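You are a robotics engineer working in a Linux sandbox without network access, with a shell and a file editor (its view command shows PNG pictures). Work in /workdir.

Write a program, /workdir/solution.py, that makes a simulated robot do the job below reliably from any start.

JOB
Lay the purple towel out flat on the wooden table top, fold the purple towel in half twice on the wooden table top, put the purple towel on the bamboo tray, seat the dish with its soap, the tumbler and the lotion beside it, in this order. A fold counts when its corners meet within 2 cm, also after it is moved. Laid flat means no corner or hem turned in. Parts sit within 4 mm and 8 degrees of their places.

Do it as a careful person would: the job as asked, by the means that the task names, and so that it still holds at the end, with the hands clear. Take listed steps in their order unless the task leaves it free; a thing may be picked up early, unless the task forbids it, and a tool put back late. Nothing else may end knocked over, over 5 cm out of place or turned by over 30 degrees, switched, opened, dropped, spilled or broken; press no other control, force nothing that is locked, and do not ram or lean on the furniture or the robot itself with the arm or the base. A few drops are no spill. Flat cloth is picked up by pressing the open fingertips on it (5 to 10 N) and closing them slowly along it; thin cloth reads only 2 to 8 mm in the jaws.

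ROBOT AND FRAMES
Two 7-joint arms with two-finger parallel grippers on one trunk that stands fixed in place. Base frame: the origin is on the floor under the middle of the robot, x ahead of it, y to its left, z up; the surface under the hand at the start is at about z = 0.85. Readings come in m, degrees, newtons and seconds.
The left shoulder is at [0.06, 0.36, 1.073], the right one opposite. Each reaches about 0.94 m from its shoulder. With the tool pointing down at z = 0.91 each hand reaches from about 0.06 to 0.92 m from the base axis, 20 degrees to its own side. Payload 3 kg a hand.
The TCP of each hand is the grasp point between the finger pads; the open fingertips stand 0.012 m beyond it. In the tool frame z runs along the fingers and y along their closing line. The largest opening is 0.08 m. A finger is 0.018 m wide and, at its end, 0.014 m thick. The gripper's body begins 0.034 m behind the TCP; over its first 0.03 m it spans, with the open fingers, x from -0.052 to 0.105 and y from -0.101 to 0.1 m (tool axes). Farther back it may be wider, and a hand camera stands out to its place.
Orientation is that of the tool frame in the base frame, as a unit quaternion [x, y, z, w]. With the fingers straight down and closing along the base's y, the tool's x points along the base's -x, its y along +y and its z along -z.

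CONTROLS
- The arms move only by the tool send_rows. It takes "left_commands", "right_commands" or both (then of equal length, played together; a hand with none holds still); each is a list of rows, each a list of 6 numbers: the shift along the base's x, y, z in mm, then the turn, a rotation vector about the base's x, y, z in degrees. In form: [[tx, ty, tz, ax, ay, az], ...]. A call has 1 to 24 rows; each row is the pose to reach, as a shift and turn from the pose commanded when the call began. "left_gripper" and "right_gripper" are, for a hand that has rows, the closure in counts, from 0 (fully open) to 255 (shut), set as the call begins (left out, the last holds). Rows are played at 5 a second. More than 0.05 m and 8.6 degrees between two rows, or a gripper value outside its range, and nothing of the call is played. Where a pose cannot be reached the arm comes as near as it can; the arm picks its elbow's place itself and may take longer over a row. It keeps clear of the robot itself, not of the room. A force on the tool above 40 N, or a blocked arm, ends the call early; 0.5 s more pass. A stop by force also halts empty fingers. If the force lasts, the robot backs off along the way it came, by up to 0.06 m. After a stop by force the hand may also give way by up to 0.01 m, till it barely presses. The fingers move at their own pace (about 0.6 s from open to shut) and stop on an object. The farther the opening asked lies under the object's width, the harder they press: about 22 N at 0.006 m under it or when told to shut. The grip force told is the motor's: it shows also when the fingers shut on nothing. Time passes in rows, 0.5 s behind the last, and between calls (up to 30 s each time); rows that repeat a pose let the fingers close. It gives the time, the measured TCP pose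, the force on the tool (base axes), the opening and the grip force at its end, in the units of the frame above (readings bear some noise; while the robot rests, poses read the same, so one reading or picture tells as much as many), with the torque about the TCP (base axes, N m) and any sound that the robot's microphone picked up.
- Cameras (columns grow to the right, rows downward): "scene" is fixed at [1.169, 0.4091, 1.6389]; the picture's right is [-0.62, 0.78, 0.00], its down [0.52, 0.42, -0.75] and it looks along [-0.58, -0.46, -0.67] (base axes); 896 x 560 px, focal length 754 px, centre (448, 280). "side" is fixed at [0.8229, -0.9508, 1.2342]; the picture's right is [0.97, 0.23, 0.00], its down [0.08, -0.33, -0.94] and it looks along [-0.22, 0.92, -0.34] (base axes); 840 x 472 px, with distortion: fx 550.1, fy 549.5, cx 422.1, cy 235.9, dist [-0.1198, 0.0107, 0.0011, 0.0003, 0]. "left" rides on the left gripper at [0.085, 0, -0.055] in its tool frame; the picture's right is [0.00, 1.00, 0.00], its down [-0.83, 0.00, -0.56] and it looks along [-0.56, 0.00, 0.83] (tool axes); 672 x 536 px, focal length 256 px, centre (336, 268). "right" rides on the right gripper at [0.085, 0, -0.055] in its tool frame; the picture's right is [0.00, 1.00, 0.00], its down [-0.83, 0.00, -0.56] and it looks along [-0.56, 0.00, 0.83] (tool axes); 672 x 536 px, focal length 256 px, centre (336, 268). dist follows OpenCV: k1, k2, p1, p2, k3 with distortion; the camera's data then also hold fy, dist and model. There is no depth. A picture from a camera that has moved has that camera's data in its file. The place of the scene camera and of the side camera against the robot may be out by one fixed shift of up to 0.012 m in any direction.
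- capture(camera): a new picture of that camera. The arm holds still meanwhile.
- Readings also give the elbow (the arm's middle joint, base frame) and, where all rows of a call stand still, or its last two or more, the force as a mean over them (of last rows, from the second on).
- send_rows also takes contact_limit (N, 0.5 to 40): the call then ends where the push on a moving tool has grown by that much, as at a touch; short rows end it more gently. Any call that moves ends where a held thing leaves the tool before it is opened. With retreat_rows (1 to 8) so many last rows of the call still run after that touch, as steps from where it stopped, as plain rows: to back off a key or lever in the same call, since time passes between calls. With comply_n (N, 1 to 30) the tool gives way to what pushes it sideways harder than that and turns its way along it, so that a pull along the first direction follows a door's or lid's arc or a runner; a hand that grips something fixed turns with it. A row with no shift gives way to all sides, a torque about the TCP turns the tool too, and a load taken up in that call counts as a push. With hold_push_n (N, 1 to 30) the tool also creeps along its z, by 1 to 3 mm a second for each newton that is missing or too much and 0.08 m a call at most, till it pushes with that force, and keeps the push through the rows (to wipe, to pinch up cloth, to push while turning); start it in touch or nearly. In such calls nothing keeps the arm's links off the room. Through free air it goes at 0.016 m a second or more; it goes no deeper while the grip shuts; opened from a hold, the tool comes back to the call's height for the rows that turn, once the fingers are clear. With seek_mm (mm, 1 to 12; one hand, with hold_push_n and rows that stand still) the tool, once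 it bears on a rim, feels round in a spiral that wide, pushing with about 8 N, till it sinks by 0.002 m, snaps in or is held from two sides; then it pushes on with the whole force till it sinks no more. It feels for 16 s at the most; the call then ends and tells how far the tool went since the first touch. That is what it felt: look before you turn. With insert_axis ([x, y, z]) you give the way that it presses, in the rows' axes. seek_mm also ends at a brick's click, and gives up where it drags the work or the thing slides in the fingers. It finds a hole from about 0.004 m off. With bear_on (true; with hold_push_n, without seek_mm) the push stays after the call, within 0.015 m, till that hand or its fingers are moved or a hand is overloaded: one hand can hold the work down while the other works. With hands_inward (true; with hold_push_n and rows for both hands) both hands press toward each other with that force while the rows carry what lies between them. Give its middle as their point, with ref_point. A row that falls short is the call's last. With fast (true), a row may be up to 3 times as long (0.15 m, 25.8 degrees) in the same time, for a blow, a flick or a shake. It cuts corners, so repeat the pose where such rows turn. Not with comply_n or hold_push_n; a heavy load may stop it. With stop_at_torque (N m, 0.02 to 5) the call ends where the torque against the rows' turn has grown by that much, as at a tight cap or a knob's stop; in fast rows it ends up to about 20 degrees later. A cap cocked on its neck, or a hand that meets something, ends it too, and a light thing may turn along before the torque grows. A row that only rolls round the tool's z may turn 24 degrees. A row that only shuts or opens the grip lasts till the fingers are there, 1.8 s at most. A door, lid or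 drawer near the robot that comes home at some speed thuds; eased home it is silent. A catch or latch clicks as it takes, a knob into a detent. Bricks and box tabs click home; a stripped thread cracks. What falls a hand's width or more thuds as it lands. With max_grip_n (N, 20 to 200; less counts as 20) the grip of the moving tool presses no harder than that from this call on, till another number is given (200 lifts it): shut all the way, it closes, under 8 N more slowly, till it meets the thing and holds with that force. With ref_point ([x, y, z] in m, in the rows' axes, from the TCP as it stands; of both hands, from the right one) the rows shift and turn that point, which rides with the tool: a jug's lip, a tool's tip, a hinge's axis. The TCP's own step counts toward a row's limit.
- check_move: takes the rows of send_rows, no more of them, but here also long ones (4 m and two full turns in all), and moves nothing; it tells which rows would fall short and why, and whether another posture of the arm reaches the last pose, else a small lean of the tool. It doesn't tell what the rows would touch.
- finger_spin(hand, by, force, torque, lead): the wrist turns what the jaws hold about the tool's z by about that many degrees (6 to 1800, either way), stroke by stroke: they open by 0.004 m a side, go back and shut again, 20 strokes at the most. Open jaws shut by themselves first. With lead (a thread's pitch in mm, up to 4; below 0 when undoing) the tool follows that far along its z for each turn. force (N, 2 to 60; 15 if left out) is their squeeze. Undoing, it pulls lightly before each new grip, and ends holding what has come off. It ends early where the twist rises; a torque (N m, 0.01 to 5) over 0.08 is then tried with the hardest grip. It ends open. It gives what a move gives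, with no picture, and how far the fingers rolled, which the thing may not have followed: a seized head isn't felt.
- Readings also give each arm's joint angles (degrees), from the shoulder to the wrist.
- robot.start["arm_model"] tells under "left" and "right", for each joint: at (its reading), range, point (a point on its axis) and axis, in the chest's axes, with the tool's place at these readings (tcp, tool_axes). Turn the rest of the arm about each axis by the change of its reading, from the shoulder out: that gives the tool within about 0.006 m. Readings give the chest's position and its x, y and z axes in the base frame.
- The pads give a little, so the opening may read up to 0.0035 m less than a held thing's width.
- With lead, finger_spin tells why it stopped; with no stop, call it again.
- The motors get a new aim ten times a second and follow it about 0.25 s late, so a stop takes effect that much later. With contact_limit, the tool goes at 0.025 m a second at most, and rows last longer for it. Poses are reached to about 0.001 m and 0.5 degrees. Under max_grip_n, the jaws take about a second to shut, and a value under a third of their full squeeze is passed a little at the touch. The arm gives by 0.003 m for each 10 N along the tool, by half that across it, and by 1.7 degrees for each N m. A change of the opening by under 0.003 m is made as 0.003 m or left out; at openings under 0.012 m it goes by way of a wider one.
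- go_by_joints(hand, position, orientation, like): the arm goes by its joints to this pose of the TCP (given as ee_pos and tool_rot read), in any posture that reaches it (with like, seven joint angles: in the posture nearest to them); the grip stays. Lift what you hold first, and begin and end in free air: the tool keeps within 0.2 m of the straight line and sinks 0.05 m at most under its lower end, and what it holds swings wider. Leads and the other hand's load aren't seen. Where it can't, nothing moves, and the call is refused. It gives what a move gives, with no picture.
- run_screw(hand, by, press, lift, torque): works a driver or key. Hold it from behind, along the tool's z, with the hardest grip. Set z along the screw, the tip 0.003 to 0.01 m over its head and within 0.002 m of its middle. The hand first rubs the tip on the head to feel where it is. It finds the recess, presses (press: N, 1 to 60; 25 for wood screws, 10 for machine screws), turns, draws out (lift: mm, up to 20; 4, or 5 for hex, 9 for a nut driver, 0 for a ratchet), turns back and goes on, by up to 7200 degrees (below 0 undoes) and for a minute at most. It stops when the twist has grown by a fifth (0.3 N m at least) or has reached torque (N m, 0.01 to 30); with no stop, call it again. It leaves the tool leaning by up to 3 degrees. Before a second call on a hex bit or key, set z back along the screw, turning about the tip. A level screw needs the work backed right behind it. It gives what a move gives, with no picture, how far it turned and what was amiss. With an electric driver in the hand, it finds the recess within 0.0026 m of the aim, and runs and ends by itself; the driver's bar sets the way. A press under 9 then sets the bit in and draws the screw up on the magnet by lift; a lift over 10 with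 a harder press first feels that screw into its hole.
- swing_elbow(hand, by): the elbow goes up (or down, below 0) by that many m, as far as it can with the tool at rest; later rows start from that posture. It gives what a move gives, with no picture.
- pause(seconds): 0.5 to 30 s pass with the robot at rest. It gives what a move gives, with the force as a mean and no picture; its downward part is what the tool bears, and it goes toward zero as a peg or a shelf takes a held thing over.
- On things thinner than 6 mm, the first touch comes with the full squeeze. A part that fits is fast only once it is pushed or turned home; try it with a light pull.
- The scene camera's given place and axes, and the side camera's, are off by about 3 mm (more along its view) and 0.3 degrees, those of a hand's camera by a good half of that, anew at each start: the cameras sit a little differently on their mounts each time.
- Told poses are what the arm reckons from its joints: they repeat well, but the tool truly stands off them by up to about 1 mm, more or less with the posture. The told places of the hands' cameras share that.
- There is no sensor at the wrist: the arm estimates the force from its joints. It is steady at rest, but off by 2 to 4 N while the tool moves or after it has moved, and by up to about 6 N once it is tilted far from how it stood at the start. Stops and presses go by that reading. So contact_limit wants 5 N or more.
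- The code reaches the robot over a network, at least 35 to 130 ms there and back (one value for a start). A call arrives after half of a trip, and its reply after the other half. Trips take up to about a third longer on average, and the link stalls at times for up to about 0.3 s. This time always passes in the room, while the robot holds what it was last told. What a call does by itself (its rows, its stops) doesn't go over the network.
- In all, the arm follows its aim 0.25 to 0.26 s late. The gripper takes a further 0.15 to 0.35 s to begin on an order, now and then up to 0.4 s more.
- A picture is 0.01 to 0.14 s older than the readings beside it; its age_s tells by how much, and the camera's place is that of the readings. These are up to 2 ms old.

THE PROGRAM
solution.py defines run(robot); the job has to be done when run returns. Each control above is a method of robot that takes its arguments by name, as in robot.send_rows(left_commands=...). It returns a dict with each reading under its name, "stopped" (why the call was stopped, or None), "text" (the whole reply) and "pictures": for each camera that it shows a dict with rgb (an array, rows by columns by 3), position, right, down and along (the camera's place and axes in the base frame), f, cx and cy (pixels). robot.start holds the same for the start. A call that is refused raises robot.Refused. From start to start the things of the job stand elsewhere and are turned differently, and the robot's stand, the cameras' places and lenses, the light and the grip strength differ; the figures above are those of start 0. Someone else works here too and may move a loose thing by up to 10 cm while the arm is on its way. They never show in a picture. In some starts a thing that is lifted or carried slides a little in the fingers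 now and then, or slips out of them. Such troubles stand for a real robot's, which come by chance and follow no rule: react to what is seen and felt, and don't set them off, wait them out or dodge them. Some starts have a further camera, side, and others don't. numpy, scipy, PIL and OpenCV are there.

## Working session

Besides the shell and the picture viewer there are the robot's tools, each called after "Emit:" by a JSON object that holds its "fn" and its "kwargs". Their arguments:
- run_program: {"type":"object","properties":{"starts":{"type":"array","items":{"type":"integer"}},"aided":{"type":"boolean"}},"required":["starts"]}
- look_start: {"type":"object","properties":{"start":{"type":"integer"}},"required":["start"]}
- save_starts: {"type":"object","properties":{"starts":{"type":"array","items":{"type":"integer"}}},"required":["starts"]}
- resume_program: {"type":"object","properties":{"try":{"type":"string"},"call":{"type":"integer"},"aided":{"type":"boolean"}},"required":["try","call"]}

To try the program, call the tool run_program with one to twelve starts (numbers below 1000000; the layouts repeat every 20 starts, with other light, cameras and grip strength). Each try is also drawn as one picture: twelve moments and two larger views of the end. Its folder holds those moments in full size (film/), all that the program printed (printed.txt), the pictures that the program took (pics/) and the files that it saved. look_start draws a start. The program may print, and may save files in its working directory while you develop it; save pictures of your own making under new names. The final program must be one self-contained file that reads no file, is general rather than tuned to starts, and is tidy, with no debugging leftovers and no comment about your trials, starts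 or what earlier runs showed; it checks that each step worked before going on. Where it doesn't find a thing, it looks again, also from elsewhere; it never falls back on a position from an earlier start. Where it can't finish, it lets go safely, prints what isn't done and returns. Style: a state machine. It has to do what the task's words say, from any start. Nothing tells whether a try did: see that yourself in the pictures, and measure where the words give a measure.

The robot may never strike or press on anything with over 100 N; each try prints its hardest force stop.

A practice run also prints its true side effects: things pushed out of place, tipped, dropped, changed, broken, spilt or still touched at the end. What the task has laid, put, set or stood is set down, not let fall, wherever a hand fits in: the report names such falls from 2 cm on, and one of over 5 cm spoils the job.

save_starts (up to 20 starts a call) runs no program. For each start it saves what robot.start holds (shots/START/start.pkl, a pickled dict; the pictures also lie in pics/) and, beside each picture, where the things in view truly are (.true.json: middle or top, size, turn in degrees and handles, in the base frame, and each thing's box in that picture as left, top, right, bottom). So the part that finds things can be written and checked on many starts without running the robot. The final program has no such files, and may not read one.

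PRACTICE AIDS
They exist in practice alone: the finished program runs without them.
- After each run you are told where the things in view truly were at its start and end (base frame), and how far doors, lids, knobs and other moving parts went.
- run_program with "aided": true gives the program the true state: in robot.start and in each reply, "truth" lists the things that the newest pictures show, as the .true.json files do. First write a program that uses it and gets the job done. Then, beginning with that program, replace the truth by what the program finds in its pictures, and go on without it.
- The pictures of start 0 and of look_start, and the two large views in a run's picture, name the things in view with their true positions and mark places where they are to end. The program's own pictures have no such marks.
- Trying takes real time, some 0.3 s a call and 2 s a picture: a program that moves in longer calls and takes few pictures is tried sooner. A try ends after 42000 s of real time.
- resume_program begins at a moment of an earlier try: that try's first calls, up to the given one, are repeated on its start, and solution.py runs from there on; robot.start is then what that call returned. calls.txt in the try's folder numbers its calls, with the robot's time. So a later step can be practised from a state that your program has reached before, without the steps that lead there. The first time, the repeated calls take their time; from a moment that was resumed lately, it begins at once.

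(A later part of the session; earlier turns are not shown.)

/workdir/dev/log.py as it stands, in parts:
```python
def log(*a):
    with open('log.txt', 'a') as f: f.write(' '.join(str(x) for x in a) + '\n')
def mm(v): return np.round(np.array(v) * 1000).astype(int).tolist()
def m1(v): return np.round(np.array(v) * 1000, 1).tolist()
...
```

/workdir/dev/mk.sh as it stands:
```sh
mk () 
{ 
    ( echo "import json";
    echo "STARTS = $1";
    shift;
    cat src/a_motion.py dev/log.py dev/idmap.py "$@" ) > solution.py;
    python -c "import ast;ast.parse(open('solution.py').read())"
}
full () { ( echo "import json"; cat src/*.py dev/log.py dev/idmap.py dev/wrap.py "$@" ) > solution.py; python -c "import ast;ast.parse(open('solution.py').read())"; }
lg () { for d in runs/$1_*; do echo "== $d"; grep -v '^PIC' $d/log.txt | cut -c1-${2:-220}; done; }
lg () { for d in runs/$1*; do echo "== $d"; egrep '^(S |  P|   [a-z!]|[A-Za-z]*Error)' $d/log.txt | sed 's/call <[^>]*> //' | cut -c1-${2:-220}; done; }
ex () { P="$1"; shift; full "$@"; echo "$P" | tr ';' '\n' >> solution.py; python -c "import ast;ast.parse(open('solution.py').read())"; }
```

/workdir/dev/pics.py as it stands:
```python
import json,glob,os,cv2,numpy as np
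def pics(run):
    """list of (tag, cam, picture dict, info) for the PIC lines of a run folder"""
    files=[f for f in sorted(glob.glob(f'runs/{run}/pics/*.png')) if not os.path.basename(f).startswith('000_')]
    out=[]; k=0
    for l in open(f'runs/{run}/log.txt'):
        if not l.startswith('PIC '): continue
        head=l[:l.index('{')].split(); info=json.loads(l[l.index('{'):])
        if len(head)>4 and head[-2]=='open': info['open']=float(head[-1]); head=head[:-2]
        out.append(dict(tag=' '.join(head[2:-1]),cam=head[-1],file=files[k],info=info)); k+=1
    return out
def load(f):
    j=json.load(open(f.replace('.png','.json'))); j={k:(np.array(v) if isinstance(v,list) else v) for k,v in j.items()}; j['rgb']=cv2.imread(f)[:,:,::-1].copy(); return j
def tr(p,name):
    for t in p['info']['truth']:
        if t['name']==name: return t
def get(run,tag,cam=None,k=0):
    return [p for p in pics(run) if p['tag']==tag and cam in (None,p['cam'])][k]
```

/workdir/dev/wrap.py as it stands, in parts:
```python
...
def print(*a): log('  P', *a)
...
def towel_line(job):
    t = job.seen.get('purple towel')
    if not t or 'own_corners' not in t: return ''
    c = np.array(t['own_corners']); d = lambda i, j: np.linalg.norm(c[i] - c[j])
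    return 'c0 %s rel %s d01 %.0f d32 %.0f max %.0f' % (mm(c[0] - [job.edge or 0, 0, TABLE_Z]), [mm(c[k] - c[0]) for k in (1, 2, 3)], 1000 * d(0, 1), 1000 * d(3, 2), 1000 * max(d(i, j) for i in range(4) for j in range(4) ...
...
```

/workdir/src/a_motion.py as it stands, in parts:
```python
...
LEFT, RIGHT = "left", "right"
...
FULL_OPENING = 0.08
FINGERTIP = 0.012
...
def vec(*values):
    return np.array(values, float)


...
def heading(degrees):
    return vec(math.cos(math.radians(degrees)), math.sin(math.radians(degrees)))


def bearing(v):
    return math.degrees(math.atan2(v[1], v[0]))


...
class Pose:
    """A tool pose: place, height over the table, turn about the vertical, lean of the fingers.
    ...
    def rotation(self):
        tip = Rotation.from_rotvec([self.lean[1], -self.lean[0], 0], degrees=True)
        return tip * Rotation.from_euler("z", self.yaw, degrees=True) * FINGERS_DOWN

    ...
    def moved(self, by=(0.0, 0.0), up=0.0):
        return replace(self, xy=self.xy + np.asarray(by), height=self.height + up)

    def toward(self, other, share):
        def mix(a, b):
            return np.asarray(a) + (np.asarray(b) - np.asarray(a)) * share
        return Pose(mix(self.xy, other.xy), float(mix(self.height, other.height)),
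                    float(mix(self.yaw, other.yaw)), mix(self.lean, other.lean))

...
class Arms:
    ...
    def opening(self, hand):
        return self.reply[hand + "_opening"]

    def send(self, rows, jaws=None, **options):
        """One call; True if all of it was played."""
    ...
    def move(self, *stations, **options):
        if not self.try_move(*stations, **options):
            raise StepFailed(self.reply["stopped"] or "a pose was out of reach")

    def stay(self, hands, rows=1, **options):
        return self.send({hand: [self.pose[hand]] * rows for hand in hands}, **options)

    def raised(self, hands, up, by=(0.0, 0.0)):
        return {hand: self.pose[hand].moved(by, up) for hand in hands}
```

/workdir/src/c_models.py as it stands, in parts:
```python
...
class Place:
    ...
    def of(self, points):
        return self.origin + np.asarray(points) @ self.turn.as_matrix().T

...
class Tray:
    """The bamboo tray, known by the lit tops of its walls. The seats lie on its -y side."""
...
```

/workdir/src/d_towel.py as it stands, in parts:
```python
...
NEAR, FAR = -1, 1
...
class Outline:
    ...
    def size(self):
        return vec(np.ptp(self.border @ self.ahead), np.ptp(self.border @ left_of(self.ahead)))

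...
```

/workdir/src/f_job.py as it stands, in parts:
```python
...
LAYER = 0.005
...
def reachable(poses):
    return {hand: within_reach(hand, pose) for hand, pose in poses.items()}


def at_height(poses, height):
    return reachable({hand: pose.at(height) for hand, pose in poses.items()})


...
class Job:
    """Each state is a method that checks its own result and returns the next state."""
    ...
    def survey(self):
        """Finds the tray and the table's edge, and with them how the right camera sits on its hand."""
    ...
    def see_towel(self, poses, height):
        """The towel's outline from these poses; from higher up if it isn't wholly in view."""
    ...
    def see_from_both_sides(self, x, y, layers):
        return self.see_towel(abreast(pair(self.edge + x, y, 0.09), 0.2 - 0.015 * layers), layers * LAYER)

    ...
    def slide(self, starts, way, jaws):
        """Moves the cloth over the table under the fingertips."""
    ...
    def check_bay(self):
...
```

```bash
cd /workdir; cat dev/k1.py; for s in 18 6 13; do echo == $s; grep -v '^PIC' runs/027_start$s/log.txt | cut -c1-210 | head -40; done
```

```text
def jn(a, h): return np.round(a.reply[h + '_joint angles']).astype(int).tolist()
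def chk(job, stations):
    a = job.arms; o = {}
    for hand in stations[0]:
        now = a.pose[hand]
        o[hand + '_commands'] = [[*((s[hand].point - now.point) * 1000).tolist(), *(s[hand].rotation * now.rotation.inv()).as_rotvec(degrees=True).tolist()] for s in stations]
    return job.robot.check_move(**o)['text']
def sc(hand, xy, h, lean, toe, op=0.08):
    pose = Pose(xy, h, -90 * SIDE[hand], vec(lean, -SIDE[hand] * toe)); tip = pose.rotation.apply([0, -SIDE[hand] * op / 2, FINGERTIP]); return pose.moved(-tip[:2], -tip[2])
def f1(e, y, gap, lean, toe, half):
    ys = {LEFT: y + gap, RIGHT: y - gap}; toes = {LEFT: toe, RIGHT: 8}
    S = lambda x, h, op=.08: {k: sc(k, vec(e + x, ys[k]), h, lean, toes[k], op) for k in BOTH}
    H = lambda x, h, l=0: {k: Pose(vec(e + x, ys[k]), h, -90 * SIDE[k], vec(l, -SIDE[k] * toes[k])) for k in BOTH}
    return [S(-.036, .05), S(-.036, -.03), S(-.005, -.03), S(-.005, .004), S(-.005, .004, .01), H(.01, .075, lean * 2 / 3), H(.02, half + .02), H(.06, half), H(half + .02, .07), H(half + .07, .026)]
def run(robot):
    job = Job(robot); a = job.arms; s = start_id(robot); log('start', s)
    if s in (6, 18, 13):
        e = .375; ty = {6: -.15, 18: -.1, 13: -.2}[s]; y = max(0, ty + .28)
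        a.move(abreast(pair(e + .12, y, .09), .185)); log('see', jn(a, LEFT), jn(a, RIGHT))
        for lean in (45, 38, 32):
            for toe in (8, 0, -8, -16, -24):
                log('F1', lean, toe, chk(job, f1(e, y, .125, lean, toe, .18)).replace('\n', ' ')[:330])
        for lean in (45, 38, 32):
            log('F2', lean, 8, chk(job, f1(e, ty + .235, .063, lean, 8, .15)).replace('\n', ' ')[:330])
    else:
        e, t = .425, -.27
        a.move({RIGHT: Pose(vec(e + .13, t - .06), .22)}); log('see', jn(a, RIGHT))
        for p in (Pose(vec(.52, -.174), .1, 88), Pose(vec(.647, -.379), .1, 150), Pose(vec(.647, -.379), .1, 180), Pose(vec(.607, -.379), .135, 180)):
            a.try_move({RIGHT: p}); log(p.yaw, jn(a, RIGHT), a.reply['time'])
        for yaw in (150, 120, 90, 60, 30, 0):
            a.try_move({RIGHT: Pose(vec(e + .13, t - .06), .22, yaw)}); log(yaw, jn(a, RIGHT), a.reply['time'])
        p = Pose(vec(e + .13, t - .06), .22, 0)
        r = robot.go_by_joints(hand=RIGHT, position=p.point.tolist(), orientation=p.rotation.as_quat().tolist(), like=[0, 0, 0, 120, 0, 70, 0]); a.note(r); log(jn(a, RIGHT), r['text'][:300])
== 18
start 18
see [18, -15, -6, 141, -2, 54, -77] [28, 16, 20, 104, -6, 61, -40]
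F1 45 8 left hand would fall short: row 1, 2, 3, 5, 7, 8, 9, 10 (row 1: joint 4 at its end (1 is at the shoulder); short by 0.053 m and 14.0 degrees; another posture of the arm reaches the last pose)
F1 45 0 left hand would fall short: row 1, 2, 3, 4, 5, 6, 7 (row 1: joint 4 at its end (1 is at the shoulder); short by 0.056 m and 15.0 degrees; another posture of the arm reaches the last pose)
F1 45 -8 left hand would fall short: row 1, 2, 3, 4, 5, 6, 7 (row 1: the arm would meet the robot's body; short by 0.051 m and 14.0 degrees; another posture of the arm reaches the last pose)
F1 45 -16 left hand would fall short: row 1, 2, 3, 4, 5, 6 (row 1: joint 4 at its end (1 is at the shoulder); short by 0.045 m and 13.0 degrees; another posture of the arm reaches the last pose)
F1 45 -24 left hand would fall short: row 1, 2, 3, 4, 5, 6 (row 1: joint 4 at its end (1 is at the shoulder); short by 0.042 m and 13.0 degrees; another posture of the arm reaches the last pose)
F1 38 8 left hand would fall short: row 1, 2, 3, 4, 5, 6 (row 1: the arm would meet the robot's body; short by 0.053 m and 12.0 degrees; another posture of the arm reaches the last pose)
F1 38 0 left hand would fall short: row 1, 2, 5, 6 (row 1: joint 4 at its end (1 is at the shoulder); short by 0.041 m and 10.0 degrees; another posture of the arm reaches the last pose)
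F1 38 -8 left hand would fall short: row 1, 2, 3, 4, 5, 6 (row 1: joint 4 at its end (1 is at the shoulder); short by 0.041 m and 10.0 degrees; another posture of the arm reaches the last pose)
F1 38 -16 left hand would fall short: row 1, 2, 5 (row 1: joint 4 at its end (1 is at the shoulder); short by 0.035 m and 9.0 degrees; another posture of the arm reaches the last pose)
F1 38 -24 left hand would fall short: row 1, 2, 5 (row 1: joint 4 at its end (1 is at the shoulder); short by 0.026 m and 7.0 degrees; another posture of the arm reaches the last pose)
F1 32 8 left hand would fall short: row 1, 2 (row 1: joint 4 at its end (1 is at the shoulder); short by 0.035 m and 7.0 degrees; another posture of the arm reaches the last pose)
F1 32 0 left hand would fall short: row 1, 2 (row 1: joint 4 at its end (1 is at the shoulder); short by 0.031 m and 6.0 degrees; another posture of the arm reaches the last pose)
F1 32 -8 left hand would fall short: row 1, 2, 3, 4, 5, 6 (row 1: joint 4 at its end (1 is at the shoulder); short by 0.032 m and 6.0 degrees; another posture of the arm reaches the last pose)
F1 32 -16 left hand would fall short: row 1, 2, 5 (row 1: the arm would meet the robot's body; short by 0.025 m and 5.0 degrees; another posture of the arm reaches the last pose)
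F1 32 -24 left hand would fall short: row 1, 2 (row 1: joint 4 at its end (1 is at the shoulder); short by 0.017 m and 4.0 degrees; another posture of the arm reaches the last pose)
F2 45 8 every row is in reach
F2 38 8 every row is in reach
F2 32 8 every row is in reach
== 6
start 6
see [18, -13, 0, 139, 0, 54, -72] [26, 10, 18, 112, -3, 59, -45]
F1 45 8 left hand would fall short: row 7, 8, 9, 10 (row 7: the arm can't take that pose from this posture; short by 0.12 m and 29.0 degrees; another posture of the arm reaches the last pose)
F1 45 0 every row is in reach
F1 45 -8 left hand would fall short: row 2 (row 2: the arm would meet the robot's body; short by 0.059 m and 0.0 degrees; another posture of the arm reaches the last pose)
F1 45 -16 left hand would fall short: row 1, 2 (row 1: joint 4 at its end (1 is at the shoulder); short by 0.025 m and 7.0 degrees; another posture of the arm reaches the last pose)
F1 45 -24 left hand would fall short: row 1, 8 (row 1: joint 2, 4 at its end (1 is at the shoulder); short by 0.01 m and 3.0 degrees; another posture of the arm reaches the last pose)
F1 38 8 left hand would fall short: row 2, 5 (row 2: the arm would meet the robot's body; short by 0.04 m and 0.0 degrees; another posture of the arm reaches the last pose)
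F1 38 0 left hand would fall short: row 1 (row 1: the arm would meet the robot's body; short by 0.027 m and 6.0 degrees; another posture of the arm reaches the last pose)
F1 38 -8 left hand would fall short: row 1 (row 1: joint 4 at its end (1 is at the shoulder); short by 0.021 m and 5.0 degrees; another posture of the arm reaches the last pose)
F1 38 -16 left hand would fall short: row 1, 2 (row 1: joint 4 at its end (1 is at the shoulder); short by 0.011 m and 3.0 degrees; another posture of the arm reaches the last pose)
F1 38 -24 every row is in reach
F1 32 8 every row is in reach
F1 32 0 left hand would fall short: row 1, 2 (row 1: joint 4 at its end (1 is at the shoulder); short by 0.021 m and 4.0 degrees; another posture of the arm reaches the last pose)
F1 32 -8 left hand would fall short: row 1 (row 1: the arm would meet the robot's body; short by 0.013 m and 3.0 degrees; another posture of the arm reaches the last pose)
F1 32 -16 every row is in reach
F1 32 -24 every row is in reach
F2 45 8 every row is in reach
F2 38 8 every row is in reach
F2 32 8 every row is in reach
== 13
start 13
see [14, -10, 10, 136, 2, 54, -68] [23, 4, 16, 119, -1, 57, -50]
F1 45 8 every row is in reach
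F1 45 0 every row is in reach
F1 45 -8 every row is in reach
F1 45 -16 every row is in reach
F1 45 -24 every row is in reach
F1 38 8 every row is in reach
F1 38 0 every row is in reach
F1 38 -8 every row is in reach
F1 38 -16 every row is in reach
F1 38 -24 every row is in reach
F1 32 8 every row is in reach
F1 32 0 every row is in reach
F1 32 -8 every row is in reach
F1 32 -16 every row is in reach
F1 32 -24 every row is in reach
F2 45 8 every row is in reach
F2 38 8 every row is in reach
F2 32 8 every row is in reach
```

```bash
cd /workdir; cat dev/kin.py; cat dev/log.py dev/wrap.py dev/idmap.py | cut -c1-260; cat dev/brief.py
```

```text
import numpy as np
from scipy.spatial.transform import Rotation as Rot
class Kin:
    def __init__(s, start, h):
        m = start['arm_model'][h]
        s.q0 = np.radians(m['at']); s.lim = np.radians(m['range']); s.pt = np.array(m['point']) + start['chest position']
        s.ax = np.array(m['axis']); s.ax /= np.linalg.norm(s.ax, axis=1)[:, None]
        s.tcp = np.array(m['tcp']) + start['chest position']; s.R0 = Rot.from_quat(start[h + '_tool_rot']).as_matrix()
    def fk(s, q):
        R = np.eye(3); t = np.zeros(3); P = []; A = []
        for i in range(7):
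            P.append(R @ s.pt[i] + t); A.append(R @ s.ax[i])
            Q = Rot.from_rotvec(s.ax[i] * (q[i] - s.q0[i])).as_matrix()
            t = R @ (s.pt[i] - Q @ s.pt[i]) + t; R = R @ Q
        return R @ s.tcp + t, R @ s.R0, np.array(P), np.array(A)
    def ik(s, p, R, q=None):
        q = s.q0.copy() if q is None else q.copy()
        for _ in range(150):
            x, M, P, A = s.fk(q)
            e = np.r_[p - x, 0.3 * (R * Rot.from_matrix(M).inv()).as_rotvec()]
            if np.linalg.norm(e) < 2e-4: break
            J = np.r_[np.cross(A, x - P).T, 0.3 * A.T]
            d = J.T @ np.linalg.solve(J @ J.T + 1e-3 * np.eye(6), e)
            q = np.clip(q + d * min(1, 0.2 / np.abs(d).max()), s.lim[:, 0], s.lim[:, 1])
        return np.degrees(q), np.linalg.norm(e)


def log(*a):
    with open('log.txt', 'a') as f: f.write(' '.join(str(x) for x in a) + '\n')
def mm(v): return np.round(np.array(v) * 1000).astype(int).tolist()
def m1(v): return np.round(np.array(v) * 1000, 1).tolist()
def truth(r, name):
    for t in r.get('truth', []):
        if t['name'] == name: return t
_send = Arms.send
def _logged(self, rows, jaws=None, **o):
    ok = _send(self, rows, jaws, **o)
    if not ok: log('   !!', 't%.0f' % self.reply['time'], (self.reply['stopped'] or '')[:90], [l[:200] for l in self.reply['text'].split('\n') if 'out of reach' in l])
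    return ok
Arms.send = _logged


# ---------------------------------------------------------------- dev wrapper
import traceback, time as _time
def print(*a): log('  P', *a)
GOODS_ANYWAY = False
_N = [0]; _TAG = ['start']
_look = Job.look
def _pic(self, hand):
    r = self.robot.capture(camera=hand); _N[0] += 1
    a = self.arms.reply
    log('PIC', _N[0], _TAG[0], hand, 'open', '%.4f' % self.arms.opening(hand), json.dumps(dict(tcp=list(map(float, a[hand + '_ee_pos'])), q=list(map(float, a[hand + '_tool_rot'])), mount=list(map(float, self.mount[hand])), truth=r.get('truth', []))))
    self.last_truth = r
    for t in r.get('truth', []): self.seen[t['name']] = t
    v = View(r['pictures'][hand], self.arms.pose[hand], self.arms.opening(hand), self.mount[hand], self.wood[hand]); self.wood[hand] = v.wood
    return v
Job.look = _pic
Job.seen = {}
def towel_line(job):
    t = job.seen.get('purple towel')
    if not t or 'own_corners' not in t: return ''
    c = np.array(t['own_corners']); d = lambda i, j: np.linalg.norm(c[i] - c[j])
    return 'c0 %s rel %s d01 %.0f d32 %.0f max %.0f' % (mm(c[0] - [job.edge or 0, 0, TABLE_Z]), [mm(c[k] - c[0]) for k in (1, 2, 3)], 1000 * d(0, 1), 1000 * d(3, 2), 1000 * max(d(i, j) for i in range(4) for j in range(4))) + ' xy %.0f' % (1000 * max(np.linalg.
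def goods_line(job):
    out = []
    for it, n in ((DISH, 'ribbed soap dish'), (SOAP, 'guest soap'), (TUMBLER, 'teal tumbler'), (LOTION, 'guest lotion bottle')):
        t, tr = job.seen.get(n), job.seen.get('bamboo guest tray')
        if t and tr: out.append('%s %s y%.0f' % (it.name, m1(np.array(t['centre']) - [*tr['centre'][:2], TABLE_Z]), t['yaw']))
    return ' | '.join(out)
def _state(name):
    f = getattr(Job, name)
    def g(self):
        _TAG[0] = name; t0 = self.arms.reply['time']; ok = False
        try:
            r = f(self); ok = True
            return r
        finally:
            log('S', name, 'ok' if ok else 'FAIL', 't%.0f-%.0f' % (t0, self.arms.reply['time']), goods_line(self) if name.startswith('seat') or name == 'review' else towel_line(self))
    g.__name__ = name
    setattr(Job, name, g)
for _n in [n for n in dir(Job) if n in ('survey', 'bring_towel', 'spread_towel', 'fold_once', 'turn_strip', 'fold_twice', 'swing_packet', 'carry_towel', 'review', 'size_up', 'check_flat', 'smooth_towel', 'turn_over', 'check_bay', 'centre_packet') or n.startswi
_pinch = Job.pinch
def _lp(self, grips, jaws, force, *a, **k):
    r = _pinch(self, grips, jaws, force, *a, **k); log('   pinch', jaws, [m1(self.arms.opening(h)) for h in grips]); return r
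Job.pinch = _lp
def _after(name, f):
    g = getattr(Job, name)
    def h(self, *a, **k):
        try: return g(self, *a, **k)
        finally: log('   ' + name, f(self))
    setattr(Job, name, h)
_ops = lambda j: [m1(j.arms.opening(h)) for h in BOTH]
_after('pinch_top_layer', _ops)
_after('scoop_near_hem', lambda j: '%s hem %s %s' % (_ops(j), [mm(list(j.overhang(n).values())) for n in (1, 2)], towel_line(j)))
_after('draw_to', lambda j: mm(list(j.overhang(2).values())))
_pg = plan_grasp
def plan_grasp(*a):
    g = _pg(*a); log('   grasp', g.item.name, 'h', g.above_foot, 'p', g.pitch, '%.0f>%.0f' % (g.pick_yaw, g.seat_yaw)); return g
_hp = held_place
def held_place(item, view, expected):
    p, met = _hp(item, view, expected); log('   held', item.name, 'met %.2f' % met, 'off', m1(p.origin - expected.origin), 'tilt %.1f' % p.tilt); return p, met
def run(robot):
    job = Job(robot); log('start', start_id(robot))
    for first in ('survey', 'seat_dish'):
        if first == 'seat_dish' and not GOODS_ANYWAY: break
        try:
            if first == 'survey' or ('seat the dish' in job.todo and job.tray): job.run(getattr(job, first))
        except Exception:
            log(traceback.format_exc())
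    log('cpu %.0f' % _time.process_time())
IDS = {(1.1599, 0.4902, 2.0542, 0.651): 3, (1.1158, 0.1741, 1.684, 0.591): 131, (1.4078, 0.7118, 1.7382, 0.5827): 8, (1.1352, 0.3932, 2.0414, 0.5899): 231, (1.0558, 0.6006, 1.6828, 0.5731): 5, (1.3373, 0.0536, 1.6592, 0.5735): 17, (1.0413, 0.3353, 1.6711, 0.40
def start_id(robot):
    s = robot.start
    return IDS.get(tuple(round(float(x), 4) for x in list(s['pictures']['scene']['position']) + [s['left_ee_pos'][0]]))
"""python dev/brief.py RUN  -> failures and fold offsets per start"""
import sys,glob,re
for d in sorted(glob.glob(f'runs/{sys.argv[1]}*')):
    L=[l.rstrip() for l in open(d+'/log.txt') if not l.startswith('PIC')]
    print('==',d.split('/')[-1]); last=None;n=0
    for l in L:
        m=re.match(r'S (fold_once|fold_twice|check_bay) (\w+) (t\S+) c0 (\[.*?\]) rel (\[\[.*\]\]) d01.* max (\d+) xy (\d+) top (\d+) open (\S+)',l); o=None
        if m and m[2]=='ok':
            r=eval(m[5]); xy=lambda a,b=(0,0,0):(a[0]-b[0],a[1]-b[1])
            o=f'  {m[1]} c1-c0 {xy(r[0])} c2-c3 {xy(r[1],r[2])}'+('' if m[1]=='fold_once' else f' c0-c3 {xy((0,0),r[2])} c1-c2 {xy(r[0],r[1])} xy {m[7]} 3d {m[6]} top {m[8]} open {m[9]}')
        elif l.startswith('  P') or 'Error' in l or l.startswith('   !!') and 'as much as was asked' not in l: o=re.sub(r't\d+ ','',l)[:170]
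        if o and o==last: n+=1; continue
        if o:
            if n: print(f'     (x{n+1})')
            print(o); last=o; n=0
```

```bash
cd /workdir; cat > /tmp/fam.py <<'E'
import pickle,sys,numpy as np
sys.path.insert(0,'dev'); from kin import *
exec(open('src/a_motion.py').read())
st=pickle.load(open('shots/18/start.pkl','rb'))
K=Kin(st,'left')
x,M,P,A=K.fk(np.zeros(7))
print(np.round(P,3)); print(np.round(A,2)); print(x,np.round(M,2))
def sc(xy,h,lean,toe,op=.08):
    pose=Pose(np.array(xy),h,-90,vec(lean,-toe)); tip=pose.rotation.apply([0,-op/2,FINGERTIP]); return pose.moved(-tip[:2],-tip[2])
rng=np.random.default_rng(0)
def fam(p,n=60):
    out=[]
    for _ in range(n):
        q0=np.radians([18,-15,-6,141,-2,54,-77])+rng.normal(0,.9,7)
        q0=np.clip(q0,K.lim[:,0],K.lim[:,1])
        q,e=K.ik(p.point,p.rotation.as_matrix(),q0)
        if e<1e-3:
            el=K.fk(np.radians(q))[2][3]; out.append((q,el))
    return out
for lean,toe,h in ((45,8,-.03),(45,8,.05),(30,8,-.03),(30,-20,-.03),(45,-30,-.03)):
    print('lean',lean,toe,h)
    f=fam(sc((.339,.305),h,lean,toe),40)
    f.sort(key=lambda a:a[1][1])
    for q,el in f[::3]: print('  ',np.round(q).astype(int),np.round(el,2))
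E
python /tmp/fam.py
```

```text
[[ 0.06   0.36   1.073]
 [ 0.06   0.36   1.073]
 [ 0.06   0.36   1.389]
 [ 0.142  0.36   1.389]
 [ 0.06   0.36   1.773]
 [ 0.06   0.36   1.773]
 [-0.028  0.36   1.88 ]]
[[ 0.  0. -1.]
 [ 0.  1.  0.]
 [-0. -0. -1.]
 [ 0.  1. -0.]
 [ 0. -0. -1.]
 [ 0.  1. -0.]
 [ 0. -0. -1.]]
[-0.02831022  0.36006252  1.97988336] [[ 1.  0.  0.]
 [-0.  1. -0.]
 [-0.  0.  1.]]
lean 45 8 -0.03Traceback (most recent call last):
  File "/tmp/fam.py", line 22, in <module>
    f=fam(sc((.339,.305),h,lean,toe),40)
  File "/tmp/fam.py", line 16, in fam
    q,e=K.ik(p.point,p.rotation.as_matrix(),q0)
        ~~~~^^^^^^^^^^^^^^^^^^^^^^^^^^^^^^^^^^^
  File "/workdir/dev/kin.py", line 20, in ik
    e = np.r_[p - x, 0.3 * (R * Rot.from_matrix(M).inv()).as_rotvec()]
                            ~~^~~~~~~~~~~~~~~~~~~~~~~~~~
TypeError: unsupported operand type(s) for *: 'float' and 'scipy.spatial.transform._rotation.Rotation'
```

```bash
cd /workdir; sed -i 's/p.rotation.as_matrix(),q0/p.rotation,q0/' /tmp/fam.py; time python /tmp/fam.py | tail -n +19
```

```text
lean 45 8 0.05
lean 30 8 -0.03
   [ 129   21 -101  168  141   18 -196] [0.06 0.23 1.37]
   [  73  -14  -76  163 -164    9   67] [0.12 0.44 1.38]
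lean 30 -20 -0.03
   [-63 -54  86 173 -69 -24  11] [0.02 0.1  1.26]
   [ -22  -99  122  173  111   61 -103] [-0.2   0.18  0.98]
   [  65   16  -15  170   74  -33 -113] [0.15 0.22 1.36]
   [ -30  -11   46  169 -105   19   28] [0.09 0.31 1.39]
   [ -11   -9   26  169 -105   23   26] [0.09 0.33 1.4 ]
   [  33   -9  -20  170 -105   29   23] [0.1  0.37 1.4 ]
   [  85  -31  -76  172 -109   54   14] [0.13 0.51 1.35]
   [  88  -50  -85  173 -115   71    7] [0.14 0.6  1.28]
lean 45 -30 -0.03
   [134  88 -84 170 -81 -32  52] [-0.1   0.07  1.08]
   [100  38 -32 170  81 -33 -93] [0.06 0.11 1.28]
   [  -5   -8   37  172 -104   45   41] [0.08 0.31 1.4 ]
   [  28   -7    3  173 -105   49   40] [0.1  0.33 1.4 ]
   [  41   -7  -10  173 -105   50   39] [0.1  0.34 1.4 ]
   [  69   -9  -39  173 -106   54   38] [0.11 0.36 1.4 ]
real	0m10.075s
user	0m10.193s
sys	0m0.075s
```

```bash
cd /workdir; cat > /tmp/fam2.py <<'E'
import pickle,sys,numpy as np
sys.path.insert(0,'dev'); from kin import *
exec(open('src/a_motion.py').read())
st=pickle.load(open('shots/18/start.pkl','rb'))
K=Kin(st,'left'); K.lim[3,1]=np.radians(200)
def sc(xy,h,lean,toe,op=.08):
    pose=Pose(np.array(xy),h,-90,vec(lean,-toe)); tip=pose.rotation.apply([0,-op/2,FINGERTIP]); return pose.moved(-tip[:2],-tip[2])
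e=.375
for y in (.305,.28,.255,.205):
  for lean,toe in ((45,8),(45,-10),(45,-20),(45,-30),(45,-40),(35,-10),(35,-20),(35,-30),(30,-20),(30,-30)):
    way=[Pose(vec(e+.12,y-.035),.185,-90),Pose(vec(e+.02,y),.1,-90,vec(10,-toe)),sc((e-.036,y),.03,lean*.6,toe),sc((e-.036,y),.03,lean,toe),sc((e-.036,y),-.03,lean,toe),sc((e-.005,y),.004,lean,toe,.01),Pose(vec(e+.01,y),.075,-90,vec(lean*2/3,-toe)),Pose(vec(e+.02,y),.2,-90,vec(0,-toe))]
    q=np.radians([18,-15,-6,141,-2,54,-77]);o=[]
    for a,b in zip(way,way[1:]):
        for s in (.25,.5,.75,1):
            p=a.toward(b,s); qq,err=K.ik(p.point,p.rotation,q); q=np.radians(qq)
        o.append('%d/%d/%d%s'%(qq[3],qq[4],qq[5],'!' if err>1e-3 else ''))
    print(y,lean,toe,'  '.join(o))
E
time python /tmp/fam2.py
```

```text
0.305 45 8 172/1/27  186/0/-11  193/0/-33!  191/-1/-33!  190/0/-33!  184/-16/-12  157/-6/59
0.305 45 -10 169/-20/33  181/-43/0  189/-26/-33  186/0/-33!  186/0/-33!  183/-8/-3  155/-2/62
0.305 45 -20 166/-30/39  176/-62/15  176/-107/10  172/-120/30  172/-121/27  176/-62/12  153/-19/66
0.305 45 -30 163/-38/47  172/-65/32  177/-87/32  172/-103/44  172/-104/41  172/-66/29  151/-24/70
0.305 45 -40 160/-44/56  168/-65/46  173/-80/49  169/-92/58  170/-93/56  169/-67/44  149/-30/76
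0.305 35 -10 169/-20/33  179/-38/8  185/-41/-15  183/-6/-33!  184/-1/-31  180/-5/7  155/-1/61
0.305 35 -20 166/-30/39  174/-52/21  177/-81/9  169/-112/22  170/-109/18  174/-48/20  153/-18/66
0.305 35 -30 163/-38/47  170/-57/34  175/-76/31  169/-96/37  171/-93/35  171/-56/33  151/-24/70
0.305 30 -20 166/-30/39  173/-48/23  177/-69/13  168/-104/20  170/-99/16  173/-43/23  153/-17/66
0.305 30 -30 163/-38/47  169/-54/36  173/-69/31  168/-90/35  170/-86/33  170/-52/35  151/-24/70
0.28 45 8 171/3/26  185/2/-12  191/6/-33!  190/6/-33!  189/0/-33!  180/50/-15  155/25/63
0.28 45 -10 168/-19/33  180/-43/2  187/-33/-26  184/0/-33!  184/0/-33!  181/-11/0  154/-2/62
0.28 45 -20 165/-29/40  174/-59/19  176/-94/12  171/-113/31  171/-113/27  174/-58/16  151/-17/67
0.28 45 -30 161/-36/49  170/-61/35  175/-82/36  170/-98/46  170/-98/44  170/-63/32  149/-23/72
0.28 45 -40 157/-42/58  166/-61/49  171/-76/53  166/-88/60  167/-88/58  166/-64/47  147/-29/77
0.28 35 -10 168/-19/33  177/-38/10  183/-44/-11  181/-29/-32  181/-32/-29  176/-39/12  153/-12/63
0.28 35 -20 165/-29/40  173/-50/23  176/-75/15  168/-104/24  169/-101/20  173/-46/22  151/-16/67
0.28 35 -30 161/-36/49  168/-54/37  172/-71/34  168/-90/40  169/-87/37  169/-54/36  149/-23/72
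0.28 30 -20 165/-29/40  171/-46/26  175/-65/18  168/-97/23  169/-91/19  171/-42/26  151/-16/67
0.28 30 -30 161/-36/49  167/-51/38  171/-65/35  166/-85/38  168/-81/35  167/-49/38  149/-23/72
0.255 45 8 170/4/25  184/3/-12  190/2/-33!  188/0/-33!  187/0/-33!  179/-48/-15  155/-20/60
0.255 45 -10 166/-18/34  177/-45/5  184/-40/-20  182/-9/-33!  183/-2/-33!  179/-13/1  152/-1/62
0.255 45 -20 162/-27/42  172/-57/23  175/-86/18  170/-106/33  170/-106/30  172/-56/20  150/-15/67
0.255 45 -30 159/-34/50  168/-59/38  172/-78/40  167/-93/49  168/-93/46  168/-60/36  147/-22/73
0.255 45 -40 155/-40/60  163/-59/52  167/-73/56  163/-84/62  164/-84/60  164/-61/51  144/-28/79
0.255 35 -10 166/-18/34  175/-38/12  180/-49/-6  178/-36/-27  179/-39/-24  174/-39/14  152/-11/63
0.255 35 -20 162/-27/42  170/-48/26  174/-71/20  167/-98/27  168/-94/24  170/-45/25  150/-15/67
0.255 35 -30 159/-34/50  166/-52/40  170/-68/38  165/-85/42  167/-83/40  166/-52/39  147/-22/73
0.255 30 -20 162/-27/42  169/-44/28  173/-63/22  166/-91/26  168/-85/23  169/-41/28  150/-15/67
0.255 30 -30 159/-34/50  164/-49/41  168/-62/38  164/-80/40  166/-76/38  165/-47/41  147/-22/73
0.205 45 8 168/6/23  181/3/-12  186/0/-33!  183/0/-33!  182/0/-33!  178/-24/-12  154/-7/55
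0.205 45 -10 162/-17/35  172/-49/12  175/-65/-9  174/-48/-27  174/-50/-27  171/-52/12  148/-9/63
0.205 45 -20 158/-26/44  167/-54/29  170/-79/31  165/-96/41  166/-96/39  166/-55/28  145/-13/69
0.205 45 -30 153/-32/54  161/-55/44  166/-73/48  162/-85/54  163/-85/52  162/-57/43  142/-20/75
0.205 45 -40 149/-37/64  156/-55/58  160/-69/62  157/-78/66  158/-78/64  157/-58/57  138/-26/82
0.205 35 -10 162/-17/35  170/-39/17  173/-63/6  168/-65/-22  168/-70/-18  170/-37/18  148/-7/63
0.205 35 -20 158/-26/44  165/-46/31  168/-66/29  163/-88/34  165/-84/31  165/-45/31  145/-13/69
0.205 35 -30 153/-32/54  160/-49/45  163/-64/45  160/-78/47  161/-75/46  160/-49/45  142/-20/75
0.205 30 -20 158/-26/44  164/-42/33  167/-59/29  162/-82/31  164/-76/30  164/-40/33  145/-13/69
0.205 30 -30 153/-32/54  159/-45/46  162/-58/44  159/-73/45  161/-69/44  159/-45/46  142/-20/75
real	0m5.888s
user	0m6.001s
sys	0m0.084s
```

```bash
cd /workdir; for s in 112; do grep -v '^PIC' runs/026_start$s/log.txt | cut -c1-200 | head -24; done; echo; for s in 100 101; do echo == $s; grep -v '^PIC' runs/026_start$s/log.txt | sed -n '/check_bay/,$p' | cut -c1-250 | head -12; done; ls runs/026_start101; sed -n '100,103p' runs/026_start101/calls.txt | cut -c1-300
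```

```text
start None
S survey ok t0-9 c0 [155, 301, 3] rel [[7, -3, 18], [59, 275, 25], [-14, 292, 0]] d01 20 d32 79 max 296 xy 296 top 34 open 0.31 sides [107, 283, 104, 283]
S bring_towel ok t9-24 c0 [141, 92, 3] rel [[8, -3, 18], [3, 279, 24], [-72, 284, 0]] d01 20 d32 79 max 298 xy 298 top 33 open 0.31 sides [98, 276, 102, 289]
   pinch 0.03 [0.0, 4.1]
   pinch 0.032 [5.7]
   pinch_top_layer [4.3, 4.1]
S spread_towel ok t24-69 c0 [141, 92, 3] rel [[8, -3, 18], [3, 279, 24], [-72, 284, 0]] d01 20 d32 79 max 298 xy 298 top 33 open 0.31 sides [98, 276, 102, 289]
S check_flat ok t69-72 c0 [54, 4, 3] rel [[353, 29, 2], [329, 322, 2], [-19, 297, 0]] d01 354 d32 349 max 460 xy 460 top 8 open 1.00 sides [354, 291, 343, 294]
   draw_to [-40, -50]
   draw_to [10, 19]
   draw_to [9, 18]
   draw_to [8, 15]
   scoop_near_hem [79.9, 79.8] hem [[6, 33], [6, 13]] c0 [-18, -2, -11] rel [[346, 53, 16], [301, 346, 17], [8, 290, -51]] d01 350 d32 306 max 459 xy 459 top 7 open 0.94 sides [345, 294, 288, 305]
S fold_once FAIL t72-109 c0 [-18, -2, -11] rel [[346, 53, 16], [301, 346, 17], [8, 290, -51]] d01 350 d32 306 max 459 xy 459 top 7 open 0.94 sides [345, 294, 288, 305]
  P fold_once: the hem could not be brought over the table's edge
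S size_up ok t111-112 c0 [-18, -2, -11] rel [[346, 53, 16], [301, 346, 17], [8, 290, -51]] d01 350 d32 306 max 459 xy 459 top 7 open 0.94 sides [342, 293, 286, 305]
   draw_to [4, 10]
S check_flat ok t112-122 c0 [-18, -2, -11] rel [[346, 53, 16], [301, 346, 17], [8, 290, -51]] d01 350 d32 306 max 459 xy 459 top 7 open 0.94 sides [341, 293, 285, 305]
   draw_to [9, -17]
S check_flat ok t122-132 c0 [21, -8, 3] rel [[352, 65, 1], [299, 353, 3], [-45, 288, -22]] d01 358 d32 351 max 463 xy 463 top 7 open 1.00 sides [357, 289, 329, 293]
S check_flat ok t132-135 c0 [28, 8, 3] rel [[356, 40, 1], [335, 334, 4], [-23, 297, 0]] d01 358 d32 360 max 473 xy 473 top 8 open 1.00 sides [358, 291, 356, 294]
   draw_to [-13, -26]
   draw_to [10, 20]
   draw_to [8, 19]

== 100
S check_bay ok t144-146 c0 [363, -251, 22] rel [[2, -7, 5], [11, 7, -9], [1, -1, -6]] d01 9 d32 13 max 22 xy 17 top 55 open 0.24 sides [182, 137, 172, 128]
   grasp dish h 0.02 p 0 -89>-0
   held dish met 0.94 off [0.4, 0.5, 0.6] tilt 0.8
   !! t165 stopped in row 4 (right hand): the force on the tool changed by as much as was asked; the  []
S seat_dish ok t146-169 dish [-67.0, -107.0, 15.0] y90 | soap [-204.0, 7.0, 17.0] y-54 | tumbler [-202.0, -75.0, 44.0] y-89 | lotion [-224.0, -136.0, 44.0] y-99
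   grasp soap h 0.025 p -30 36>-0
   !! t183  ['right hand out of reach, approached as far as the arm can: row 11 (row 11: the arm is stretched; short by 0.016 m and 3.0 degrees)']
S seat_soap FAIL t169-183 dish [-67.0, -107.0, 15.0] y90 | soap [-204.0, 7.0, 17.0] y-54 | tumbler [-202.0, -75.0, 44.0] y-89 | lotion [-224.0, -136.0, 44.0] y-99
  P seat_soap: a pose was out of reach
   !! t188 stopped in row 3 (right hand): the force on the tool changed by as much as was asked; the  []
   !! t191  ['right hand out of reach, approached as far as the arm can: row 3 (row 3: the arm is stretched; short by 0.03 m and 0.0 degrees)']
   grasp soap h 0.025 p -10 10>-0
== 101
S check_bay ok t140-141 c0 [369, -99, 22] rel [[0, -9, 6], [4, 9, -10], [-3, 3, -6]] d01 11 d32 10 max 24 xy 18 top 41 open 0.27 sides [185, 146, 180, 148]
   grasp dish h 0.02 p 0 88>-0
   held dish met 0.82 off [0.1, -0.4, 0.3] tilt 0.9
   !! t158 stopped in row 4 (right hand): the force on the tool changed by as much as was asked; the  []
S seat_dish ok t141-162 dish [-68.0, -108.0, 15.0] y-90 | soap [-202.0, -10.0, 17.0] y-57 | tumbler [-205.0, -92.0, 44.0] y-92 | lotion [-208.0, -158.0, 44.0] y-92
   grasp soap h 0.025 p -30 33>-0
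   held soap met 0.94 off [0.6, -0.3, -0.8] tilt 0.9
   !! t177 stopped in row 4 (right hand): the force on the tool changed by as much as was asked; the  []
S seat_soap ok t162-182 dish [-68.0, -108.0, 15.0] y-90 | soap [-68.0, -108.0, 27.0] y-90 | tumbler [-205.0, -92.0, 44.0] y-92 | lotion [-208.0, -158.0, 44.0] y-92
   grasp tumbler h 0.064 p 0 60>60
   held tumbler met 0.48 off [0.0, 0.4, -1.4] tilt 0.4
   !! t198 stopped in row 4 (right hand): the force on the tool changed by as much as was asked; the  []
calls.txt
film
film.png
log.txt
pics
printed.txt
solution.py
100 149.5 s send_rows
101 151.4 s send_rows
102 155.2 s send_rows
103 155.3 s capture
```

```bash
cd /workdir; for s in 102 104 106 103; do echo == $s; grep '^S \(fold_twice\|check_bay\|fold_once\) ' runs/026_start$s/log.txt | cut -c1-170 | head -3; done; for s in 102 104; do T=$(grep '^S fold_twice ok' runs/026_start$s/log.txt | head -1 | sed 's/.* t[0-9]*-\([0-9]*\) .*/\1/'); awk -v T=$T '$2>T-4 && $2<T+3' runs/026_start$s/calls.txt; echo; done; cat dev/sheet.py
```

```text
== 102
S fold_once ok t66-98 c0 [262, -95, 12] rel [[1, -8, -5], [-2, 289, -5], [-12, 278, 6]] d01 9 d32 18 max 297 xy 297 top 22 open 0.53 sides [176, 296, 177, 297]
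S fold_twice ok t111-136 c0 [207, -131, 16] rel [[-4, -3, 5], [6, -9, -10], [-2, 0, -5]] d01 7 d32 13 max 19 xy 12 top 38 open 0.28 sides [139, 193, 135, 197]
S check_bay ok t168-170 c0 [368, -247, 22] rel [[1, -7, 6], [9, 21, -11], [-2, 3, -5]] d01 9 d32 22 max 34 xy 29 top 44 open 0.28 sides [195, 152, 175, 147]
== 104
S fold_once ok t61-97 c0 [256, -12, 12] rel [[-1, -6, -5], [-6, 290, -3], [-11, 287, 1]] d01 8 d32 7 max 296 xy 296 top 23 open 0.53 sides [174, 293, 176, 300]
S fold_twice ok t112-132 c0 [203, 4, 16] rel [[-11, 1, 6], [-2, -7, -10], [-4, -1, -6]] d01 13 d32 7 max 20 xy 12 top 37 open 0.28 sides [139, 193, 134, 191]
S check_bay ok t167-168 c0 [369, -94, 22] rel [[-3, -10, 6], [5, 9, -10], [-3, 5, -6]] d01 12 d32 10 max 26 xy 21 top 48 open 0.26 sides [180, 150, 178, 134]
== 106
S fold_once FAIL t55-84 c0 [-22, -28, -6] rel [[356, 11, 10], [352, 307, 12], [1, 295, -11]] d01 356 d32 352 max 467 xy 467 top 6 open 1.00 sides [350, 292, 346, 307]
== 103
S fold_once ok t52-84 c0 [256, -67, 12] rel [[3, -2, -6], [0, 292, -4], [-2, 286, 2]] d01 7 d32 9 max 294 xy 294 top 23 open 0.52 sides [176, 297, 176, 304]
S fold_twice ok t99-120 c0 [199, -38, 16] rel [[-10, -1, 7], [1, -11, -9], [-3, -6, -4]] d01 12 d32 8 max 22 xy 15 top 36 open 0.27 sides [139, 195, 139, 193]
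S check_bay ok t152-153 c0 [365, -165, 22] rel [[-2, -7, 5], [4, 14, -11], [0, 5, -6]] d01 9 d32 11 max 27 xy 22 top 58 open 0.20 sides [190, 122, 169, 110]
95 133.0 s send_rows
96 133.9 s send_rows
97 135.8 s send_rows
98 135.9 s capture
99 136.0 s capture

80 129.3 s send_rows
81 130.5 s send_rows
82 132.5 s send_rows
83 132.7 s capture
84 132.9 s capture

"""python dev/sheet.py RUN 'tag cam [x y w h]' ... -> /tmp/s.png"""
import sys; sys.path.insert(0,'/workdir/dev')
from pics import *
def sheet(run,specs,cols=3,size=(400,300),out='/tmp/s.png'):
    ims=[]
    for sp in specs:
        w=sp.split(); r=run
        if '@' in w[0]: w[0],r=w[0].split('@')
        k=0
        if '#' in w[0]: w[0],k=w[0].split('#'); k=int(k)
        im=cv2.imread(get(r,w[0],w[1],k)['file'])
        if len(w)>2: x,y,a,b=map(int,w[2:]); im=im[y:y+b,x:x+a]
        s=min(size[0]/im.shape[1],size[1]/im.shape[0]); im=cv2.resize(im,None,fx=s,fy=s,interpolation=cv2.INTER_AREA if s<1 else cv2.INTER_CUBIC)
        c=np.zeros((size[1],size[0],3),np.uint8); c[:im.shape[0],:im.shape[1]]=im[:size[1],:size[0]]
        cv2.putText(c,' '.join(sp.split()[:2]),(4,14),0,.45,(0,255,255),1); ims.append(c)
    while len(ims)%cols: ims.append(np.zeros_like(ims[0]))
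    cv2.imwrite(out,np.vstack([np.hstack(ims[i:i+cols]) for i in range(0,len(ims),cols)]))
if __name__=='__main__': sheet(sys.argv[1],sys.argv[2:])
```

```bash
cd /workdir; cp -r src dev/src_v26; cat > dev/t1.py <<'E'

LEAN = 25; OUT = 0.03; SNAP = True
def snap(job, tag, cams=('scene',)):
    for cam in cams:
        try: r = job.robot.capture(camera=cam)
        except job.robot.Refused: continue
        log('PIC', 0, tag, cam, 'open', '0', json.dumps(dict(tcp=[0,0,0], q=[0,0,0,1], mount=[0]*6, truth=r.get('truth', []))))
        for t in r.get('truth', []): job.seen[t['name']] = t
    log('S', tag, 't%.0f' % job.arms.reply['time'], towel_line(job), m1(job.arms.opening(RIGHT)), np.round(job.arms.reply['right_joint angles']).astype(int).tolist())
def scoop1(job, x, y):
    arms, edge = job.arms, job.edge
    def sc(xx, h, op=FULL_OPENING, lean=45):
        pose = Pose(vec(xx, y), h, 90, vec(lean, 0)); tip = pose.rotation.apply([0, op / 2, FINGERTIP]); return {RIGHT: pose.moved(-tip[:2], -tip[2])}
    wide, shut = sc(edge - .005, .003), sc(edge - .005, .003, .014)
    arms.move(sc(x - .016, .04, lean=25), sc(x - .016, -.02), jaws=FULL_OPENING)
    arms.move(sc(edge - .005, -.02), wide, step=.012)
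    snap(job, 'under', ('side', 'right'))
    arms.send({RIGHT: [wide[RIGHT].toward(shut[RIGHT], s) for s in (.1, .4, .7, 1, 1, 1)]}, jaws=0)
def run(robot):
    job = Job(robot); a = job.arms
    job.survey(); edge = job.edge; y = job.near_lane
    job.see_from_both_sides(0.16, y, 4); snap(job, 'start')
    start = {RIGHT: Pose(job.towel.centre, 4 * LAYER + .004, bearing(job.towel.ahead))}
    a.move({LEFT: Pose(vec(edge + .16, y + .28), .17, -90), **at_height(start, .1)})
    back = job.towel.size[0] / 2
    job.slide(start, [{RIGHT: Pose(vec(edge + back - OUT, y), 0, 0)}], FULL_OPENING)
    job.see_towel({RIGHT: Pose(vec(edge + .04, y), .15, 45)}, 3 * LAYER)
    hem = job.towel.hem(NEAR); mid = (hem[LEFT] + hem[RIGHT]) / 2; log('   hem', mm(mid - [edge, 0]))
    snap(job, 'slid')
    scoop1(job, min(mid[0], edge - .02), mid[1]); snap(job, 'scooped', ('side', 'scene', 'right'))
    y = mid[1]
    def bay(by, h, lean=0): 
        p = Pose(job.tray.of([*(Tray.BAY + [0, by]), 0])[:2], h, job.tray.yaw, -lean * heading(job.tray.yaw + 90)); return reachable({RIGHT: p})
    a.move({RIGHT: Pose(vec(edge + .03, y), .08, 90, vec(35, 0))}, {RIGHT: Pose(vec(edge + .09, y), .18, 90, vec(5, 0))}, step=.02)
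    snap(job, 'hang', ('side', 'scene'))
    a.move(reachable({RIGHT: Pose(vec(edge + .24, y - .08), .185, 40)}), bay(-.085, .18), step=.03)
    snap(job, 'over', ('side', 'scene', 'right'))
    a.move(bay(-.085, .15), bay(-.025, .12, LEAN * .6), bay(.04, .07, LEAN), bay(.056, .052, LEAN), step=.015)
    snap(job, 'down', ('side', 'scene', 'right'))
    a.stay([RIGHT], jaws=.05)
    a.move(reachable(a.raised([RIGHT], .01, .035 * heading(job.tray.yaw + 90))), step=.015)
    a.move(reachable(a.raised([RIGHT], .06, .01 * heading(job.tray.yaw + 90))))
    job.check_bay(); snap(job, 'end', ('side', 'scene', 'right'))
E
source dev/mk.sh; full dev/t1.py; cat dev/pics.py; ls runs/026_start104/pics | grep -c side;  ls runs/026_start102/pics | grep -c side; ls runs/026_start103/pics | grep -c side
```

```text
import json,glob,os,cv2,numpy as np
def pics(run):
    """list of (tag, cam, picture dict, info) for the PIC lines of a run folder"""
    files=[f for f in sorted(glob.glob(f'runs/{run}/pics/*.png')) if not os.path.basename(f).startswith('000_')]
    out=[]; k=0
    for l in open(f'runs/{run}/log.txt'):
        if not l.startswith('PIC '): continue
        head=l[:l.index('{')].split(); info=json.loads(l[l.index('{'):])
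        if len(head)>4 and head[-2]=='open': info['open']=float(head[-1]); head=head[:-2]
        out.append(dict(tag=' '.join(head[2:-1]),cam=head[-1],file=files[k],info=info)); k+=1
    return out
def load(f):
    j=json.load(open(f.replace('.png','.json'))); j={k:(np.array(v) if isinstance(v,list) else v) for k,v in j.items()}; j['rgb']=cv2.imread(f)[:,:,::-1].copy(); return j
def tr(p,name):
    for t in p['info']['truth']:
        if t['name']==name: return t
def get(run,tag,cam=None,k=0):
    return [p for p in pics(run) if p['tag']==tag and cam in (None,p['cam'])][k]
2
2
2
```

Emit:
{"fn": "resume_program", "kwargs": {"try": "026_start104", "call": 84, "aided": true}}

```text
start 104: the program crashed; ended at 182 s after 41 calls; force stops 0; side effects: none; picture: runs/028_start104/film.png
truly, at the start (base frame, m): purple towel middle [0.613, 0.349, 0.862], its own corners [[0.589, 0.208, 0.853], [0.595, 0.204, 0.871], [0.686, 0.472, 0.877], [0.616, 0.499, 0.853]], 31% lying open; wooden table top top [0.885, -0.15, 0.85], turned -90.0 degrees; bamboo tray top [0.765, -0.166, 0.856], turned -90.0 degrees; ribbed soap dish middle [0.556, -0.118, 0.864], turned -3.0 degrees; guest soap middle [0.551, -0.222, 0.867], turned -58.0 degrees; teal tumbler middle [0.547, -0.304, 0.894], turned -93.0 degrees; guest lotion bottle middle [0.543, -0.37, 0.894], turned -93.0 degrees; bamboo guest tray middle [0.765, -0.22, 0.863], turned -90.0 degrees; guest goods tray middle [0.55, -0.23, 0.854], turned -93.0 degrees
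truly, at the end (base frame, m): purple towel middle [0.769, -0.142, 0.87], its own corners [[0.681, -0.214, 0.872], [0.687, -0.206, 0.877], [0.682, -0.213, 0.861], [0.689, -0.215, 0.865]], 26% lying open; wooden table top top [0.885, -0.15, 0.85], turned -90.0 degrees; bamboo tray top [0.765, -0.166, 0.856], turned -90.0 degrees; ribbed soap dish middle [0.556, -0.118, 0.864], turned -3.0 degrees; guest soap middle [0.551, -0.222, 0.867], turned -58.0 degrees; teal tumbler middle [0.547, -0.304, 0.894], turned -93.0 degrees; guest lotion bottle middle [0.543, -0.37, 0.894], turned -93.0 degrees; bamboo guest tray middle [0.765, -0.22, 0.863], turned -90.0 degrees; orange tablet middle [0.809, 0.485, 0.857], turned 90.0 degrees; new brush head middle [0.962, 0.1, 0.892], turned 90.0 degrees; pink tablet middle [0.83, 0.464, 0.857], turned 90.0 degrees; tablet dish middle [0.83, 0.485, 0.857], turned 90.0 degrees; guest goods tray middle [0.55, -0.23, 0.854], turned -93.0 degrees; white tablet middle [0.83, 0.506, 0.857], turned 90.0 degrees; yellow tablet middle [0.851, 0.485, 0.857], turned 90.0 degrees; battery tester middle [1.07, -0.035, 0.867], turned -90.0 degrees
truly, parts that move: nail lamp start button slides from 0 (shut) to 3 (open) mm: -0 at the start, -0 to -0 on the way, -0 at the end; tweezers leg turns from 6 (shut) to 0 (open) degrees: -0 at the start, -0 to -0 on the way, -0 at the end; battery tester button slides from 0 (shut) to 3 (open) mm: -0 at the start, -0 to -0 on the way, -0 at the end; toothbrush button slides from 0 (shut) to 3 (open) mm: -0 at the start, -0 to -0 on the way, -0 at the end
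Traceback (most recent call last):
  File "solution.py", line 1626, in run
    a.move(reachable(a.raised([RIGHT], .06, .01 * heading(job.tray.yaw + 90))))
    ~~~~~~^^^^^^^^^^^^^^^^^^^^^^^^^^^^^^^^^^^^^^^^^^^^^^^^^^^^^^^^^^^^^^^^^^^^^
  File "solution.py", line 168, in move
    raise StepFailed(self.reply["stopped"] or "a pose was out of reach")
<run_path>.StepFailed: a pose was out of reach
```

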